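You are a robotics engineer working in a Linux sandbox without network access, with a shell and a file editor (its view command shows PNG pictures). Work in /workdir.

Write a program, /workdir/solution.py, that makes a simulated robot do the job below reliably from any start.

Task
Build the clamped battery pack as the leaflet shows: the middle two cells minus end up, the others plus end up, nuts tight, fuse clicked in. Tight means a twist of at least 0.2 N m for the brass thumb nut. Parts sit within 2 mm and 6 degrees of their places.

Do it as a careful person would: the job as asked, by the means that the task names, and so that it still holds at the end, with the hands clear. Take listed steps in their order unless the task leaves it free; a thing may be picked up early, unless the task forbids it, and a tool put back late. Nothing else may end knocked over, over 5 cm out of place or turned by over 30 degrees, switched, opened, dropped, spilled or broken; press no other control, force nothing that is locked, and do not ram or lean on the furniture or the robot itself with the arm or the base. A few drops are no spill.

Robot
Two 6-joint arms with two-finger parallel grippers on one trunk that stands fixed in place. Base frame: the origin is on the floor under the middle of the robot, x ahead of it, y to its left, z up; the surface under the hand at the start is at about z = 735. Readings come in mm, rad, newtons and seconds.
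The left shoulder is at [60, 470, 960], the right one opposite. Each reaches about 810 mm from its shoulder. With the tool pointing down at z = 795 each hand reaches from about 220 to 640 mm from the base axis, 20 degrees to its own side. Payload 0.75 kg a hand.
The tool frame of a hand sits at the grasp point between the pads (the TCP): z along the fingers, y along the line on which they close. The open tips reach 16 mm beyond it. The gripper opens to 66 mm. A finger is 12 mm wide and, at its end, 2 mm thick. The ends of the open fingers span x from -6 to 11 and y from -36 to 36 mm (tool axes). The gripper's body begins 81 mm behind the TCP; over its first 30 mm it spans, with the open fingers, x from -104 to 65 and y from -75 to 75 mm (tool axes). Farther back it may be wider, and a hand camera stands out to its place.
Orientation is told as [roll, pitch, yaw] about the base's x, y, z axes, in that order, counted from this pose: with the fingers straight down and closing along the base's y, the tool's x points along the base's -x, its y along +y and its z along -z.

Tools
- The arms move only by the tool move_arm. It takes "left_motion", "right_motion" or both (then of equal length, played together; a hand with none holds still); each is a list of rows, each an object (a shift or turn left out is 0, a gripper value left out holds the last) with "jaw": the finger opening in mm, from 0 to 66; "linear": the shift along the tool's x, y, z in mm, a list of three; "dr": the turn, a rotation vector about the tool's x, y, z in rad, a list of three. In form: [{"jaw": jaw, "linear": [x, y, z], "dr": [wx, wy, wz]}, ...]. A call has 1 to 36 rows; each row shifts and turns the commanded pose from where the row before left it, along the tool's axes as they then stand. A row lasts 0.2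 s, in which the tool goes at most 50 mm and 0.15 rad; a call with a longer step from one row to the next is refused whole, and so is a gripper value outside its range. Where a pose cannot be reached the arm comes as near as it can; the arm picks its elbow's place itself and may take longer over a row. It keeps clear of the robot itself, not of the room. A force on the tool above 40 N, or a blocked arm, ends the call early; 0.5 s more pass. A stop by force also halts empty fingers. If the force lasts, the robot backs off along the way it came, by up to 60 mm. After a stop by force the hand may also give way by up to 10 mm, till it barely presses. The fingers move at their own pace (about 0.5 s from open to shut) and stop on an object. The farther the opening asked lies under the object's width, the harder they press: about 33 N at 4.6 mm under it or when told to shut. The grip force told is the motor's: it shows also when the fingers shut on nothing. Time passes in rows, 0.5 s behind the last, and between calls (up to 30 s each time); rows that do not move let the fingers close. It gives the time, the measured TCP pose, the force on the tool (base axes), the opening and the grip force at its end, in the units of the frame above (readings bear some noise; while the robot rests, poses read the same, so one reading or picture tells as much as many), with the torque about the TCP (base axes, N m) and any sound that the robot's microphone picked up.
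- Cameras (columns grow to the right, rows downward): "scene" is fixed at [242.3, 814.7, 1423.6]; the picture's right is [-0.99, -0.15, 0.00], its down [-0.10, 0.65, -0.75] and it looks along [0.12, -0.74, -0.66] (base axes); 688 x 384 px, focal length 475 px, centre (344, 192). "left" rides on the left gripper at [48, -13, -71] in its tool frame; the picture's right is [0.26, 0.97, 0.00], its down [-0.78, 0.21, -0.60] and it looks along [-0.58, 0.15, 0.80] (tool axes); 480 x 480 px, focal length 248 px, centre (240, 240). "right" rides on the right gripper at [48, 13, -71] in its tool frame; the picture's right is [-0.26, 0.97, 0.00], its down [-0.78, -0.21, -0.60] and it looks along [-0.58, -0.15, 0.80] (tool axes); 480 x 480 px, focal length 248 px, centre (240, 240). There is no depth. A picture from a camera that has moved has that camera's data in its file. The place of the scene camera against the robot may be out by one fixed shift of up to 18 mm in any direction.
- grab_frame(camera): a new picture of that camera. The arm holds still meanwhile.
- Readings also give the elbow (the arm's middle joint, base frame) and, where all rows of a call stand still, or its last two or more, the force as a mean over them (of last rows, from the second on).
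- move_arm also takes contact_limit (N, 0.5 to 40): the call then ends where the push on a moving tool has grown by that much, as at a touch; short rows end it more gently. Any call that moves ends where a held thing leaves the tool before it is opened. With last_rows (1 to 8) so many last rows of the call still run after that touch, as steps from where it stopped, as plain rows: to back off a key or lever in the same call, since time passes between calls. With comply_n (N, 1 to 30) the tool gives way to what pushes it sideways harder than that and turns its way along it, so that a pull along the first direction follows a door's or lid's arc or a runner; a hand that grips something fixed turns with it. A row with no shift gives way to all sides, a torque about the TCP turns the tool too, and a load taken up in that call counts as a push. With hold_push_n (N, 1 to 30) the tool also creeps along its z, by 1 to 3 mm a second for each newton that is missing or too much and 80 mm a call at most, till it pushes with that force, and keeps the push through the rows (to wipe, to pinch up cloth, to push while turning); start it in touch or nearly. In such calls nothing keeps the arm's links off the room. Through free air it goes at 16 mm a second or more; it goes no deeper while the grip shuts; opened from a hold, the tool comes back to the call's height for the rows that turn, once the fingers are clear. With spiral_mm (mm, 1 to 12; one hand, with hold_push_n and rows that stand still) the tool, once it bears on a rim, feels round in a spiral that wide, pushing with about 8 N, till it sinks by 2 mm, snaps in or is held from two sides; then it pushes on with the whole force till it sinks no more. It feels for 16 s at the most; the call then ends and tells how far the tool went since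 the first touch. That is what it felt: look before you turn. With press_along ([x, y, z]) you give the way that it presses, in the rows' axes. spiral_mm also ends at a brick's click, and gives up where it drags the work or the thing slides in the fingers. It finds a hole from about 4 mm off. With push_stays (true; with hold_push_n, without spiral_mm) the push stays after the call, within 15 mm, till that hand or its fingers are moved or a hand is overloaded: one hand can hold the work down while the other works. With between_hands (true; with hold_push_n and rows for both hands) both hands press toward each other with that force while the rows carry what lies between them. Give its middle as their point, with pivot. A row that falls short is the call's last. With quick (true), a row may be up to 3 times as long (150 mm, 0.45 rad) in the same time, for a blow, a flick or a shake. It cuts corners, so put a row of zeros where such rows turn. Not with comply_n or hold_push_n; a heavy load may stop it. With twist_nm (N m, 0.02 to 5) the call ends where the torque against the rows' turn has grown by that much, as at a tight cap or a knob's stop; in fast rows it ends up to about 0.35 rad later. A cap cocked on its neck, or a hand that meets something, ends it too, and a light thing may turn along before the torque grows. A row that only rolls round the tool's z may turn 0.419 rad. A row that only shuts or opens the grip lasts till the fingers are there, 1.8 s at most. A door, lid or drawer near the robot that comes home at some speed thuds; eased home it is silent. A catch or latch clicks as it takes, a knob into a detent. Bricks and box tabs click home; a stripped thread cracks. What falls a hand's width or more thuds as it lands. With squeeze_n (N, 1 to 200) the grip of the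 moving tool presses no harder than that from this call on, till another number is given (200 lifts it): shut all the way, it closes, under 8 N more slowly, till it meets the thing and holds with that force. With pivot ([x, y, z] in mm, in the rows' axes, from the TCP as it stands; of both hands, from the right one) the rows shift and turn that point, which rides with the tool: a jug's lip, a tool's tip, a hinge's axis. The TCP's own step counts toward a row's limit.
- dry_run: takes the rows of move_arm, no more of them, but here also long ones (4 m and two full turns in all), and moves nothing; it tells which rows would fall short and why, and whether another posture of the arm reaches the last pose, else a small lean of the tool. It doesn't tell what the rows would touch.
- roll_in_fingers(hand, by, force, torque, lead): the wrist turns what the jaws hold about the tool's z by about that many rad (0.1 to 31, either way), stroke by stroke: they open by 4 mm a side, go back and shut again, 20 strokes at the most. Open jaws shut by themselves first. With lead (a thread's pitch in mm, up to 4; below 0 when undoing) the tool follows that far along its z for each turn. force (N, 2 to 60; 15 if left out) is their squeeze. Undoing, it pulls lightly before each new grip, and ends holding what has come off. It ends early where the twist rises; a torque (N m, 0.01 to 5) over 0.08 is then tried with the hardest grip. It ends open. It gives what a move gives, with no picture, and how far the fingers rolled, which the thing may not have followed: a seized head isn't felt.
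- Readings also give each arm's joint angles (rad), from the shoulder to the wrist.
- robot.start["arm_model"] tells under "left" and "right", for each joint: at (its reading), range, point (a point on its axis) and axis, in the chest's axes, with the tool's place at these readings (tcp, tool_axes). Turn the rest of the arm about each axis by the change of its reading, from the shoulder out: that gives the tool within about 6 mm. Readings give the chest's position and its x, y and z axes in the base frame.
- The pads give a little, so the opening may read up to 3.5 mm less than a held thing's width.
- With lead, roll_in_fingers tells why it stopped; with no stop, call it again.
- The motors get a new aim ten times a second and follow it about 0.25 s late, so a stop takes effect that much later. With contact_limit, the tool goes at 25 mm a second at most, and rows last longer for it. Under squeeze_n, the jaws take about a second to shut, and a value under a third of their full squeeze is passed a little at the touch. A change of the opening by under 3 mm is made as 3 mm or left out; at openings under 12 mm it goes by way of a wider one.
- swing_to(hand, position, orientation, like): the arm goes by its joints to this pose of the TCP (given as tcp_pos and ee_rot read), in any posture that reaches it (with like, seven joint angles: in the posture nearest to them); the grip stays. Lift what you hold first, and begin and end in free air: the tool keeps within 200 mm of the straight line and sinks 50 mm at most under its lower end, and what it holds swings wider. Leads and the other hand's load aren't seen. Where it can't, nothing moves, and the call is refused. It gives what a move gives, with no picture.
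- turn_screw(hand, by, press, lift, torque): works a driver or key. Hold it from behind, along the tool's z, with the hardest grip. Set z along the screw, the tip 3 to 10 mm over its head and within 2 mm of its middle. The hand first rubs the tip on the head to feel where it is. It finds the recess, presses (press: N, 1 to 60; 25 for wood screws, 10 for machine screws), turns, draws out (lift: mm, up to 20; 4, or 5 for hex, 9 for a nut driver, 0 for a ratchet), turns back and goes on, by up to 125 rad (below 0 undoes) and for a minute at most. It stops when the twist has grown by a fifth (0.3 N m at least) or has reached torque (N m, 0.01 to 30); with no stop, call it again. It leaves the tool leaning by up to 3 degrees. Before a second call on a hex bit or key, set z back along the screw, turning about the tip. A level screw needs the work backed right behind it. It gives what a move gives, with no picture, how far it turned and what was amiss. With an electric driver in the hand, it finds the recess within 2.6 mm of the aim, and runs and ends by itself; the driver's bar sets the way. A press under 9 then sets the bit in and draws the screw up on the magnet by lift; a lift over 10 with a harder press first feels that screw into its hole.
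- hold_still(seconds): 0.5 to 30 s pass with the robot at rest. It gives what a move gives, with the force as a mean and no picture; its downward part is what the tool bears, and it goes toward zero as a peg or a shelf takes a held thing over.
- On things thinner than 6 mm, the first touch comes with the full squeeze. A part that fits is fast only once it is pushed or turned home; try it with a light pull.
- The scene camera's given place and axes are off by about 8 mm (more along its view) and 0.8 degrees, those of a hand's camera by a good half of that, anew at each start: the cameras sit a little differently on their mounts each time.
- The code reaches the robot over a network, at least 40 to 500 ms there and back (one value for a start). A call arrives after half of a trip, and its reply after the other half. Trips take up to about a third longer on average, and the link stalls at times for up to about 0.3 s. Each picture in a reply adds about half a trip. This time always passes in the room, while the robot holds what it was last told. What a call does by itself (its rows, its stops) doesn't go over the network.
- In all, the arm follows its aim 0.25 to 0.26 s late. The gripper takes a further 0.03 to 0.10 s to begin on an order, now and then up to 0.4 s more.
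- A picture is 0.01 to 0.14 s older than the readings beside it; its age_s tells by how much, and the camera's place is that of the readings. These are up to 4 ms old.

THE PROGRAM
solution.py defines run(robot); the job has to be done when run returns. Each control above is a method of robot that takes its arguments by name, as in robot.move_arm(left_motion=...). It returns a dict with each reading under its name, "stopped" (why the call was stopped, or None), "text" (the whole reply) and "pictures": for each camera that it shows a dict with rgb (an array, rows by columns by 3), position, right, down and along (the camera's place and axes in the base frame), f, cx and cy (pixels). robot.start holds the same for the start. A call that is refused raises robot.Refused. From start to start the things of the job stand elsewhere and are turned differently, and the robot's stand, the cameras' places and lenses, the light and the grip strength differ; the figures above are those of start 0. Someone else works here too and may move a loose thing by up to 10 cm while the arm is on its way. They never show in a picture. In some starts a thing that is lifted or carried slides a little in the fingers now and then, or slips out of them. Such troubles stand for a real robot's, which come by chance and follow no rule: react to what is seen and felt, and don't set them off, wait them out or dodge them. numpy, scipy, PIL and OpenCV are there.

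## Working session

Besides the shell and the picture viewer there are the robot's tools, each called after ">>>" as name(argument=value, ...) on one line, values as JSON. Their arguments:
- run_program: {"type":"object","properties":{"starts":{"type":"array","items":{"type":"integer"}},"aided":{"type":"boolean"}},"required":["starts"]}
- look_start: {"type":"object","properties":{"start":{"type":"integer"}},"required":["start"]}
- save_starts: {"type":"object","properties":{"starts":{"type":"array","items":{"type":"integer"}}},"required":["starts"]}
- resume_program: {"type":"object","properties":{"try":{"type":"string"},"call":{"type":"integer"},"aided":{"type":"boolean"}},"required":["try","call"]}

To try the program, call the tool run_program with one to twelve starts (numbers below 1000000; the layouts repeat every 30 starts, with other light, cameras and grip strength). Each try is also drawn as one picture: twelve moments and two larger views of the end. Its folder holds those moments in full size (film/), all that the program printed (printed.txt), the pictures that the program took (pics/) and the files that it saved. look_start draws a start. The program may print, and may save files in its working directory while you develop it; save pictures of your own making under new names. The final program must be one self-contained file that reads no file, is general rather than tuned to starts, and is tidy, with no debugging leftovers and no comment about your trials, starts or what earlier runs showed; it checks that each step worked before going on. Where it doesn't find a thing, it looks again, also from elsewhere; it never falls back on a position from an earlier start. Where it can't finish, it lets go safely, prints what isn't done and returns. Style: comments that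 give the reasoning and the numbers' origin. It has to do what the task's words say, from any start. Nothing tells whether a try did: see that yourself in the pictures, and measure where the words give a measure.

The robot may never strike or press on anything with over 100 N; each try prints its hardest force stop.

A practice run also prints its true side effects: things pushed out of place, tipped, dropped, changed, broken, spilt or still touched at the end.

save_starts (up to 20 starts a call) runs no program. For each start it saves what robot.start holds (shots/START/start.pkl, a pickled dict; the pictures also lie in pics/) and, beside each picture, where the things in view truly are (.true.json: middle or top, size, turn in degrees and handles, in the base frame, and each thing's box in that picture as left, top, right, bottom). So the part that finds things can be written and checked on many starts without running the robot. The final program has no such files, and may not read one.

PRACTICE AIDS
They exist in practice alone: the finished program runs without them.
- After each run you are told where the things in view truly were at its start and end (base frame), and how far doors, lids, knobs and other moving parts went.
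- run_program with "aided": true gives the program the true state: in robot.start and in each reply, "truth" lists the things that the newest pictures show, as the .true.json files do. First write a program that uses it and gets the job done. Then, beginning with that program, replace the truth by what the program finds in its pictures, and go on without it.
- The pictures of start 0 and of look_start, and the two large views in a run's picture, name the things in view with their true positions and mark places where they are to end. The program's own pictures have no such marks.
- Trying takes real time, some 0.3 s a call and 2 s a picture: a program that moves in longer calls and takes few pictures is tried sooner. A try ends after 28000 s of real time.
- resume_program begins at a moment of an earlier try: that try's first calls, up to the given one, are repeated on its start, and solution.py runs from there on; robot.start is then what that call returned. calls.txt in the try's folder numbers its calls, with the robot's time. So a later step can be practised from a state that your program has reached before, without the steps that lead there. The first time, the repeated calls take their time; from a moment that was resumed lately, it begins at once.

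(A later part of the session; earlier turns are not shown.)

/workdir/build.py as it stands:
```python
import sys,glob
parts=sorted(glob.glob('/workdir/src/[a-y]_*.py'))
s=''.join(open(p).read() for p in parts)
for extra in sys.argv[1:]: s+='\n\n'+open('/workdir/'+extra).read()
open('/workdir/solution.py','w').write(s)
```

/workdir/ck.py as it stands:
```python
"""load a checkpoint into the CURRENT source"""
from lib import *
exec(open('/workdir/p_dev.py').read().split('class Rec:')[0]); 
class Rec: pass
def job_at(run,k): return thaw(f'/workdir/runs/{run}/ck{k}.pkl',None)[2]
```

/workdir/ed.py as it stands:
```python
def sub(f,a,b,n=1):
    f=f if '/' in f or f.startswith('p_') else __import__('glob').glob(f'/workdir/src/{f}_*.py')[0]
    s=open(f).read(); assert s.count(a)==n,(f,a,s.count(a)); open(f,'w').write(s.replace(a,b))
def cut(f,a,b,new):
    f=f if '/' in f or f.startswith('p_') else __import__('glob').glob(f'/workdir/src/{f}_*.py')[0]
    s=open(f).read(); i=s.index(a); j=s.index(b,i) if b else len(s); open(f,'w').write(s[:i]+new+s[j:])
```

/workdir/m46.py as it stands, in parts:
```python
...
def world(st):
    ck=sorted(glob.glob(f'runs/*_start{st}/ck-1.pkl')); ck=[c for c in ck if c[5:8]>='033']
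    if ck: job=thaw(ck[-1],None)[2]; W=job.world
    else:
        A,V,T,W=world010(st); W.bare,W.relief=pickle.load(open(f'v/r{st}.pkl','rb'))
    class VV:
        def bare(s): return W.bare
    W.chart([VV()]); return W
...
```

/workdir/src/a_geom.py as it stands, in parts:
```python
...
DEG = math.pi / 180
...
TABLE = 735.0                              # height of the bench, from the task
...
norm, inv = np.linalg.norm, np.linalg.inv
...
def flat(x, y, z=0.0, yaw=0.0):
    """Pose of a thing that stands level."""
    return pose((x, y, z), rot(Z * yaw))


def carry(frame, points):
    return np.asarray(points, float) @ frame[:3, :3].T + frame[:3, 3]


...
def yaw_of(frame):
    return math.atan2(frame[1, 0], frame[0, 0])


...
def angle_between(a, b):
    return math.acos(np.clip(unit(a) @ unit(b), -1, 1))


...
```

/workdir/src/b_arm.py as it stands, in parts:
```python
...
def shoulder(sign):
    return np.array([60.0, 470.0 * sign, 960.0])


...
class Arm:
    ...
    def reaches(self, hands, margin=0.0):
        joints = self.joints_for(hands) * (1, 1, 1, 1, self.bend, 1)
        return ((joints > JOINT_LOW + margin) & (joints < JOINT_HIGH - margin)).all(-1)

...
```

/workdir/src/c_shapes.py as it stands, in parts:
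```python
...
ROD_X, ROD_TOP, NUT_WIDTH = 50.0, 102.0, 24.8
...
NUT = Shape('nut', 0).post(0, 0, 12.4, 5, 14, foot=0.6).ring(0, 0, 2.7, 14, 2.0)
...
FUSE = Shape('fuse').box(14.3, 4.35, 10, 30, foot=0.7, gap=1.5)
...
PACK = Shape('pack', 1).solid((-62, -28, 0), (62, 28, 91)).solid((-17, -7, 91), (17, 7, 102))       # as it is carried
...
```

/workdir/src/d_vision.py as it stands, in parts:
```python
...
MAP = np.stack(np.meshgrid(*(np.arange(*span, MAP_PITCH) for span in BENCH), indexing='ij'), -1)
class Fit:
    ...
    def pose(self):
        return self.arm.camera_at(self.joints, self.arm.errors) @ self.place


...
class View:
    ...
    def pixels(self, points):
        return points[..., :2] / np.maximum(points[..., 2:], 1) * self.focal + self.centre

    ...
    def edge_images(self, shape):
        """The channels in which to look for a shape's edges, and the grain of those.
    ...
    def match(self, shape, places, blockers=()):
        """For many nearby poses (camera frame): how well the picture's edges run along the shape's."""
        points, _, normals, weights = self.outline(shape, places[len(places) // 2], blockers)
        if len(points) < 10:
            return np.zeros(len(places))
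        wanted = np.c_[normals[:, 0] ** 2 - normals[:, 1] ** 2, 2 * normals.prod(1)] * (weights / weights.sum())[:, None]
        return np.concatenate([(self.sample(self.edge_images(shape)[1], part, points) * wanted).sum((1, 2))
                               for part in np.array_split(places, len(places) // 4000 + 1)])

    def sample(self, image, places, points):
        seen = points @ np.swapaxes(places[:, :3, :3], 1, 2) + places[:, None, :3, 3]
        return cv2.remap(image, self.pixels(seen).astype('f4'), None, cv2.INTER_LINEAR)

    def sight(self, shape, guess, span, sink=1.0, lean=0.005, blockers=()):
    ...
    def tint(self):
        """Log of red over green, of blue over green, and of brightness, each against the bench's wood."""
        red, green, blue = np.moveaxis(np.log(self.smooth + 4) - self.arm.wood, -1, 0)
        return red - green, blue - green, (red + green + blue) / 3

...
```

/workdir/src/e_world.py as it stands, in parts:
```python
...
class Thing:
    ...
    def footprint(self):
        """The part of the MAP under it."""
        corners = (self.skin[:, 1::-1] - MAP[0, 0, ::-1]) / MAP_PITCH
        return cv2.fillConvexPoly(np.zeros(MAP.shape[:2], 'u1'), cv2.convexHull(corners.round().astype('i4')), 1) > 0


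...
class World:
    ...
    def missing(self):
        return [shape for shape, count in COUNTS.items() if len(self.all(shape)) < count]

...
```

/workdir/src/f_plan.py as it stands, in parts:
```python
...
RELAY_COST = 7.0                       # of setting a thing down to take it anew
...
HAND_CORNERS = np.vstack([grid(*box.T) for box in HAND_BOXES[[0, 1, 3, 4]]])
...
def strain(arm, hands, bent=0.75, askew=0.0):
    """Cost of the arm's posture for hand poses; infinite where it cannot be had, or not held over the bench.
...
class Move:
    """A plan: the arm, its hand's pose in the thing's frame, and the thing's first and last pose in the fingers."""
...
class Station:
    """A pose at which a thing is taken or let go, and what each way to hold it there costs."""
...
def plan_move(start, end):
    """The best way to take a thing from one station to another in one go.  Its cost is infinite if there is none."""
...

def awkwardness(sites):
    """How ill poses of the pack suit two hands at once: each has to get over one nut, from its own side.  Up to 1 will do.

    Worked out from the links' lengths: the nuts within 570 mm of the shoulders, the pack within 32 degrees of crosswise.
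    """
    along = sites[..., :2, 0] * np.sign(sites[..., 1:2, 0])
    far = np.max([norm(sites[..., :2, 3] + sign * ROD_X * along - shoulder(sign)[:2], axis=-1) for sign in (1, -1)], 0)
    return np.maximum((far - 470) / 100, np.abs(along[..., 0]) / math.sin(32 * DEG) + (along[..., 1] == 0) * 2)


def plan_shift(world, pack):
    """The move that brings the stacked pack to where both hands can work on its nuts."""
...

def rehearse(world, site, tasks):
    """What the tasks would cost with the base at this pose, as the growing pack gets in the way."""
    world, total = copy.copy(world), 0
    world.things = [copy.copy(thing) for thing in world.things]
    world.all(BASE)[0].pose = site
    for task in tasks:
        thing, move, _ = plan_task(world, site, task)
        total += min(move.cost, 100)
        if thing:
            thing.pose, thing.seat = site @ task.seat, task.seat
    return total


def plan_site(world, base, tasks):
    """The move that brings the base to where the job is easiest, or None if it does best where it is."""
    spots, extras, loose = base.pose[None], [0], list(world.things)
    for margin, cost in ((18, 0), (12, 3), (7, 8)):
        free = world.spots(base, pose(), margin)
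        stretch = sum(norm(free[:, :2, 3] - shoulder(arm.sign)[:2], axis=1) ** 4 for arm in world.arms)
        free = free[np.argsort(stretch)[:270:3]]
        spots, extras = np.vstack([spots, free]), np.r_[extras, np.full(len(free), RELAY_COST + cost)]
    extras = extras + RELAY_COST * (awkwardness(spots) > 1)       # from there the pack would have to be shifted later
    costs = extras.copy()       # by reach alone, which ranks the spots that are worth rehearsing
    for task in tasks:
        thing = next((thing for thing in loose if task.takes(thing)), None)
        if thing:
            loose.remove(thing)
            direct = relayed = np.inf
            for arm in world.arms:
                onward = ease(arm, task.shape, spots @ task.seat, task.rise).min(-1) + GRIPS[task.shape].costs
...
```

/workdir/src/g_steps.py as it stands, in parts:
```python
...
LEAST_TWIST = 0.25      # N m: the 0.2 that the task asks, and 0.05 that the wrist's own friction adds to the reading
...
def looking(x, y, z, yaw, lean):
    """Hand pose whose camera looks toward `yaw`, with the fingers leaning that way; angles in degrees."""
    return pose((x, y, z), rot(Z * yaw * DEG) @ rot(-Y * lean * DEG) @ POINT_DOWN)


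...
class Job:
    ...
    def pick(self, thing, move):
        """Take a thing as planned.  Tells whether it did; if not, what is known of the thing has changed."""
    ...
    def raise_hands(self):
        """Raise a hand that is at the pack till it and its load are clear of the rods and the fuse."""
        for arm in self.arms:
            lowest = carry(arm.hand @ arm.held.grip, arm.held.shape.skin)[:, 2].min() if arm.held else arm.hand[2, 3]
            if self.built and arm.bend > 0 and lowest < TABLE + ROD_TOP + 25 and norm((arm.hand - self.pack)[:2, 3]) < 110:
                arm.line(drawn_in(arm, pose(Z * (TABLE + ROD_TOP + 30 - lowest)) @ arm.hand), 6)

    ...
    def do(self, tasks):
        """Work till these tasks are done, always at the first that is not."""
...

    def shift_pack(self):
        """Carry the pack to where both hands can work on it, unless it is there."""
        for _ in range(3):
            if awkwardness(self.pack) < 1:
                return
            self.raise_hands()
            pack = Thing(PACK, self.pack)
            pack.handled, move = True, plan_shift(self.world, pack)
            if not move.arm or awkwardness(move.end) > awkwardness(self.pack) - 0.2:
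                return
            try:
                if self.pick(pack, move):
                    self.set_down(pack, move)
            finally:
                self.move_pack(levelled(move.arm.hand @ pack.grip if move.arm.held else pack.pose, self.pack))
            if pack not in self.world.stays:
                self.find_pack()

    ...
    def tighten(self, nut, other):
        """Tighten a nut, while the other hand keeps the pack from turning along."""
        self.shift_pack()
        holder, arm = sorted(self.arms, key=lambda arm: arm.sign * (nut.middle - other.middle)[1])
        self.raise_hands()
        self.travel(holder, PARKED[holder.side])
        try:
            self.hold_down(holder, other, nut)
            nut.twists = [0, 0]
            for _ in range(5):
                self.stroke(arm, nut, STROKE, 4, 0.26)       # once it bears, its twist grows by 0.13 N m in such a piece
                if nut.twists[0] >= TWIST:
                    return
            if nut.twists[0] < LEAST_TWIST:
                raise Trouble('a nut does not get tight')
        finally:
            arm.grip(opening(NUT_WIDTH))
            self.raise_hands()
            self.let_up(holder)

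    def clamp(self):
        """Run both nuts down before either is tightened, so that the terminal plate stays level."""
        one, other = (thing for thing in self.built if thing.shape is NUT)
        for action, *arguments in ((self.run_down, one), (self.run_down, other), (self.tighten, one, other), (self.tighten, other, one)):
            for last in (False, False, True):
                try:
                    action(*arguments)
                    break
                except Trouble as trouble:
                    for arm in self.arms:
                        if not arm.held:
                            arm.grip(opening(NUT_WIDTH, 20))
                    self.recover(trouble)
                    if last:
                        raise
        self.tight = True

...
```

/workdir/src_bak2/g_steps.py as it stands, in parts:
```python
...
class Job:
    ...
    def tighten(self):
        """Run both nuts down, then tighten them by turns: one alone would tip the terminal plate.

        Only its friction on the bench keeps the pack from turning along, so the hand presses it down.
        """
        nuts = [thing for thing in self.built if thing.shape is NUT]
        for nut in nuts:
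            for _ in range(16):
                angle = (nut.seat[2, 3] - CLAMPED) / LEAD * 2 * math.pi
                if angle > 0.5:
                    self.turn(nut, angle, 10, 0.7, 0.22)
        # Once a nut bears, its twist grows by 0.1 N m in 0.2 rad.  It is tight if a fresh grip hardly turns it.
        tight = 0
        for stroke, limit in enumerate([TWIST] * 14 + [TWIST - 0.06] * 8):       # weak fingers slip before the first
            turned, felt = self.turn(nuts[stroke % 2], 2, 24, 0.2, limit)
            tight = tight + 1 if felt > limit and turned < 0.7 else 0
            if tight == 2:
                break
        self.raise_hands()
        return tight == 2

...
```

```bash
cd /workdir; export OMP_NUM_THREADS=1 OPENBLAS_NUM_THREADS=1; python3 - <<'E'
from ed import *
sub('d','''        return np.concatenate([(self.sample(self.edge_images(shape)[1], part, points) * wanted).sum((1, 2))
                               for part in np.array_split(places, len(places) // 4000 + 1)])
''','''        grain, wanted = self.edge_images(shape)[1], wanted.ravel().astype('f4')
        return np.concatenate([self.sample(grain, part, points).reshape(len(part), -1) @ wanted
                               for part in np.array_split(places, len(places) // 300 + 1)])
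''')
sub('d','''        seen = points @ np.swapaxes(places[:, :3, :3], 1, 2) + places[:, None, :3, 3]
        return cv2.remap(image, self.pixels(seen).astype('f4'), None, cv2.INTER_LINEAR)
''','''        """An image's values where a shape's points fall, for each of its poses."""
        x, y, z = np.swapaxes(places[:, :3], 0, 1).astype('f4') @ np.c_[points, np.ones(len(points))].T.astype('f4')
        scale, (across, down) = float(self.focal) / np.maximum(z, 1), self.centre.tolist()
        return cv2.remap(image, x * scale + across, y * scale + down, cv2.INTER_LINEAR)
''')
sub('d',"np.log(self.smooth + 4) - self.arm.wood,","np.log(self.smooth + 4) - self.arm.wood.astype('f4'),")
E
python3 build.py p_dev.py; python3 m49.py 034_start21 | cut -c1-130 | head -24
```

```text
start ['130748', '130748'] 1
survey ['323332', '267080'] 49
[]
site ['323332', '267400'] 74
[325.   8. 735.]
         16698936 function calls (16691703 primitive calls) in 69.843 seconds

   Ordered by: cumulative time
   List reduced from 468 to 32 due to restriction <32>

   ncalls  tottime  percall  cumtime  percall filename:lineno(function)
        1    0.001    0.001   44.542   44.542 sol:1610(survey)
       10    0.020    0.002   26.985    2.699 sol:1071(discover)
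        1    0.003    0.003   25.300   25.300 sol:1487(plan_site)
     1544    0.323    0.000   24.092    0.016 sol:761(sight)
      224    4.009    0.018   18.189    0.081 sol:853(candidates)
        3    0.001    0.000   17.152    5.717 sol:1474(rehearse)
       54    0.005    0.000   17.151    0.318 sol:1426(plan_task)
        1    0.002    0.002   16.254   16.254 sol:1053(find_bearings)
     1544    0.028    0.000   15.394    0.010 sol:783(refine)
     1550    1.043    0.001   15.069    0.010 sol:721(fit)
     3221    0.169    0.000   13.121    0.004 sol:1317(best_turn)
      143    0.020    0.000   12.924    0.090 sol:1334(plan_move)
    61010    4.717    0.000   11.960    0.000 sol:1262(room)
```

```bash
cd /workdir; export OMP_NUM_THREADS=1 OPENBLAS_NUM_THREADS=1; cat m46.py | head -30; cat > m50.py <<'E'
from m46 import *
ims=[];L=[7,6,17,24,9,22]
for st in L:
    W=world(st); im=np.dstack([W.bare*160]*3).astype('u1')
    for t in W.things: im[t.footprint()]=(255,200,0) if t.shape is FUSE else (0,200,0)
    for a in W.arms: a.bend=1
    W.things=[t for t in W.things if t.shape is FUSE]
    p=Thing(PACK,flat(457,104,TABLE,1.2)); m=plan_shift(W,p); p.pose=m.end; im[p.footprint()]//=2; im[p.footprint(),0]=255
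    for x in(300,400,500): im[int((x-MAP[0,0,0])/2),::4]=255
    for y in(-100,0,100): im[::4,int((y-MAP[0,0,1])/2)]=255
    y0=int((-260-MAP[0,0,1])/2); x0=int((220-MAP[0,0,0])/2); im=im[x0:x0+230,y0:y0+300][::-1,::-1]; ims.append(cv2.resize(im,(480,368),interpolation=0)); print(st,m.end[:2,3],yaw_of(m.end)/DEG,awkwardness(m.end))
cv2.imwrite('v/a.png',np.vstack([np.hstack(ims[:3]),np.hstack(ims[3:])])[...,::-1])
E
python3 m50.py
```

```text
from ck import *
import glob,lib
def world(st):
    ck=sorted(glob.glob(f'runs/*_start{st}/ck-1.pkl')); ck=[c for c in ck if c[5:8]>='033']
    if ck: job=thaw(ck[-1],None)[2]; W=job.world
    else:
        A,V,T,W=world010(st); W.bare,W.relief=pickle.load(open(f'v/r{st}.pkl','rb'))
    class VV:
        def bare(s): return W.bare
    W.chart([VV()]); return W
if __name__=='__main__':
  for st in list(range(12))+list(range(14,26)):
    W=world(st)
    if W.missing(): print(st,'missing'); continue
    base=W.all(BASE)[0]; s=''
    for m in(18,12,7):
        f=W.spots(base,pose(),m); yaw=np.abs(f[:,1,0])
        N=f[:,None,:2,3]+f[:,None,:2,0]*np.array([[-50],[50]])*np.sign(f[:,1,0])[:,None,None]
        r=np.maximum(norm(N[:,0]-(60,-470),axis=1),norm(N[:,1]-(60,470),axis=1))
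        s+='  %4d/%3d/%3d'%(len(f),((yaw>.7)&(r<575)).sum(),((yaw>.9)&(r<575)).sum())
    print(st,base.pose[:2,3].round(),s,flush=True)
7 [445.  92.] 45.0 1.6214396131073965
6 [457.   8.] 90.0 1.1377478534105945
17 [445.  -4.] 90.0 1.0271371556825841
24 [409.  44.] 67.5 1.02410639523217
9 [349.  -4.] 90.0 0.4312474116924045
22 [349.   8.] 90.0 0.46434894250959813
```

View /workdir/v/a.png

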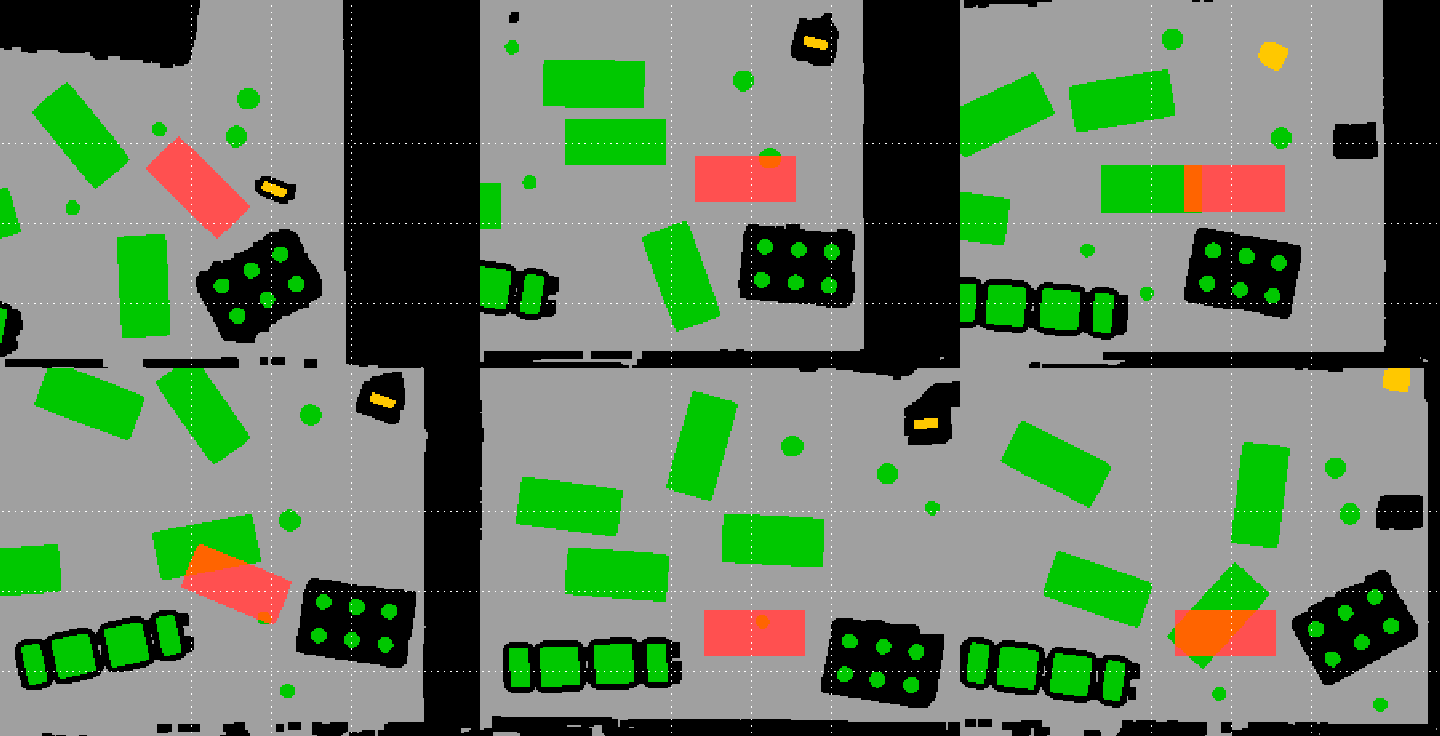

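```bash
cd /workdir; export OMP_NUM_THREADS=1 OPENBLAS_NUM_THREADS=1; cat > e9.py <<'E'
from ed import *
cut('f','def awkwardness(','def rehearse(','''def awkwardness(sites, x):
    """How ill poses of the pack suit the tightening of its nut at x.  Up to 1 will do.

    The hand on that nut's side has to stand upright over it, which the links allow up to 582 mm from its shoulder.
    The other leans onto the other nut, up to 680 mm off.  They clear each other if the pack is within 32 degrees of crosswise.
    """
    middle, half = sites[..., :2, 3], x * sites[..., :2, 0]
    near, far = (np.where(sign * half[..., 1:] > 0, shoulder(1)[:2], shoulder(-1)[:2]) for sign in (1, -1))
    return np.max([(norm(middle + half - near, axis=-1) - 482) / 100, (norm(middle - half - far, axis=-1) - 580) / 100,
                   np.abs(sites[..., 0, 0]) / math.sin(32 * DEG)], 0)


def plan_shift(world, pack, x, last):
    """The move that brings the stacked pack to where its nut at x can be tightened, and the other too unless that is the last."""
    best, start = Move(np.inf), Station(world, pack, pack.pose)
    for margin, cost in ((18, 0), (12, 2), (7, 6)):
        spots = world.spots(pack, pose(), margin)
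        this, other = (4 * ill ** 2 + 12 * (ill > 1) for ill in (awkwardness(spots, x), awkwardness(spots, -x)))
        costs = cost + 2 * this + (not last) * np.minimum(other, 16)
        costs += np.exp((310 - spots[:, 0, 3]) / 20)       # well in from the bench's front edge, and by a short way
        costs += norm((spots - pack.pose)[:, :2, [0, 3]] * (60, 1), axis=(1, 2)) / 80
        for k in np.argsort(costs)[:30]:
            if costs[k] < best.cost:
                move = plan_move(start, Station(world, pack, spots[k]))
                move.cost += costs[k]
                best = min(best, move, key=lambda move: move.cost)
    return best


''')
sub('f',"extras = extras + RELAY_COST * (awkwardness(spots) > 1)       # from there the pack would have to be shifted later",
"extras = extras + sum(5 * (awkwardness(spots, x) > 1) for x in (-ROD_X, ROD_X))       # the pack would have to be shifted later")
cut('g','    def shift_pack(self','            try:\n                if self.pick(pack','''    def shift_pack(self, nut, other):
        """Carry the pack to where both hands can work on a nut, unless it is there."""
        x = nut.seat[0, 3]
        for _ in range(3):
            if awkwardness(self.pack, x) < 1:
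                return
            self.raise_hands()
            pack = Thing(PACK, self.pack)
            pack.handled, move = True, plan_shift(self.world, pack, x, other.twists[0] >= LEAST_TWIST)
            if not move.arm or awkwardness(move.end, x) > awkwardness(self.pack, x) - 0.15:
                return
''')
sub('g','        self.shift_pack()\n','        self.shift_pack(nut, other)\n')
sub('g','''        one, other = (thing for thing in self.built if thing.shape is NUT)
''','''        nuts = [thing for thing in self.built if thing.shape is NUT]
        one, other = sorted(nuts, key=lambda nut: awkwardness(self.pack, nut.seat[0, 3]))
''')
E
python3 e9.py; cat > m47.py <<'E'
from m46 import *
for st in list(range(12))+list(range(14,26)):
    W=world(st)
    if W.missing(): continue
    for a in W.arms: a.bend=1
    W.things=[t for t in W.things if t.shape is FUSE]
    out=''
    for site in (flat(457,124,TABLE,0.8),flat(330,10,TABLE,0.1)):
      out+=' |'
      for last,x in enumerate(sorted((-50,50),key=lambda x:awkwardness(site,x))):
        if awkwardness(site,x)>1:
            p=Thing(PACK,site); m=plan_shift(W,p,x,last)
            if not m.arm: out+=' NONE'; continue
            out+=f" >{m.end[:2,3].round().astype(int)} {yaw_of(m.end)/DEG:.0f} {m.arm.side[0]}{angle_between((site@m.grip)[:3,2],-Z)/DEG:.0f}"; site=m.end
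        n,o=carry(site,(-x,0,91)),carry(site,(x,0,91)); arm=W.arms[int(n[1]<o[1])]
        arm.bend=-1
        hands=np.array([looking(*(n+Z*18.5),yaw,66) for yaw in range(0,360,5)])
        gaps=np.array([norm((carry(h,HAND_CORNERS*(1,arm.sign,1))-o)[:,:2],axis=1).min() for h in hands])
        c=strain(arm,hands)+(np.maximum(150-gaps,0)/6)**2; k=c.argmin(); out+=' a%.2f g%d %s'%(awkwardness(site,x),gaps[k]-112,'' if c[k]<99 and arm.reaches(pose(Z*90)@hands[k]) else 'BAD'); arm.bend=1
    print(st,out,flush=True)
E
python3 m47.py
```

```text
0  | >[337  56] 90 l0 a0.00 g35  a0.69 g35  | >[325  56] -90 l0 a0.00 g35  a0.63 g35 
2  | >[337  56] 90 l0 a0.00 g35  a0.69 g35  | >[337  56] -90 l0 a0.00 g35  a0.69 g35 
3  | >[337   8] 90 l0 a0.14 g35  a0.28 g35  | >[325  -4] 90 r0 a0.11 g35  a0.18 g35 
4  | >[325  -4] 90 l0 a0.18 g35  a0.11 g35  | >[325  -4] 90 r0 a0.11 g35  a0.18 g35 
5  | >[337   8] 90 l0 a0.14 g35  a0.28 g35  | >[325  -4] 90 r0 a0.11 g35  a0.18 g35 
6  | >[313 104] 90 l0 a0.02 g35  a1.00 g35  | >[313 104] -90 l0 a0.02 g35  a1.00 g35 
7  | >[421 104] 90 l0 a0.56 g35  >[421 104] -90 l0 a0.56 g35  | >[421 104] -90 l0 a0.56 g35  >[421 104] 90 l0 a0.56 g35 
8  | >[337  32] 90 l0 a0.00 g35  a0.48 g35  | >[325  32] -90 l0 a0.00 g35  a0.42 g35 
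9  | >[349   8] 90 l0 a0.21 g35  a0.34 g35  | >[325  -4] 90 r0 a0.11 g35  a0.18 g35 
10  | >[337   8] 90 l0 a0.14 g35  a0.28 g35  | >[325  -4] 90 r0 a0.11 g35  a0.18 g35 
11  | >[325  68] 90 l0 a0.00 g35  a0.73 g35  | >[325  68] -90 l0 a0.00 g35  a0.73 g35 
14  | >[337   8] 90 l0 a0.14 g35  a0.28 g35  | >[325  -4] 90 r0 a0.11 g35  a0.18 g35 
15  | >[301  80] 90 l0 a0.00 g35  a0.73 g35  | >[301  80] -90 l0 a0.00 g35  a0.73 g35 
16  | >[337  44] 90 l0 a0.00 g35  a0.58 g35  | >[325  44] -90 l0 a0.00 g35  a0.52 g35 
17  | >[445   8] 90 l10 a0.82 g35  a0.94 g35  | >[445 -16] 90 r10 a0.76 g35  a1.00 g35 
18  | >[361  44] 90 l0 a0.00 g35  a0.71 g35  | >[325  56] -90 l0 a0.00 g35  a0.63 g35 
19  | >[337  -4] 90 l0 a0.24 g35  a0.18 g35  | >[325  -4] 90 r0 a0.11 g35  a0.18 g35 
20  | >[337  68] 90 l0 a0.00 g35  a0.79 g35  | >[337  68] -90 l0 a0.00 g35  a0.79 g35 
21  | >[385  32] 90 l0 a0.24 g35  a0.75 g35  | >[385  32] -90 l0 a0.24 g35  a0.75 g35 
22  | >[337   8] 90 l0 a0.14 g35  a0.28 g35  | >[325   8] -90 l0 a0.08 g35  a0.21 g35 
23  | >[313  80] 90 l0 a0.00 g35  a0.78 g35  | >[313  80] -90 l0 a0.00 g35  a0.78 g35 
24  | >[409  44] 68 l0 a0.72 g36  a0.90 g33 BAD | >[409  44] -113 l0 a0.72 g36  a0.90 g33 BAD
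25  | >[301   8] 90 l0 a0.00 g35  a0.09 g35  | >[301   8] 90 r0 a0.09 g35  a0.00 g35 
```

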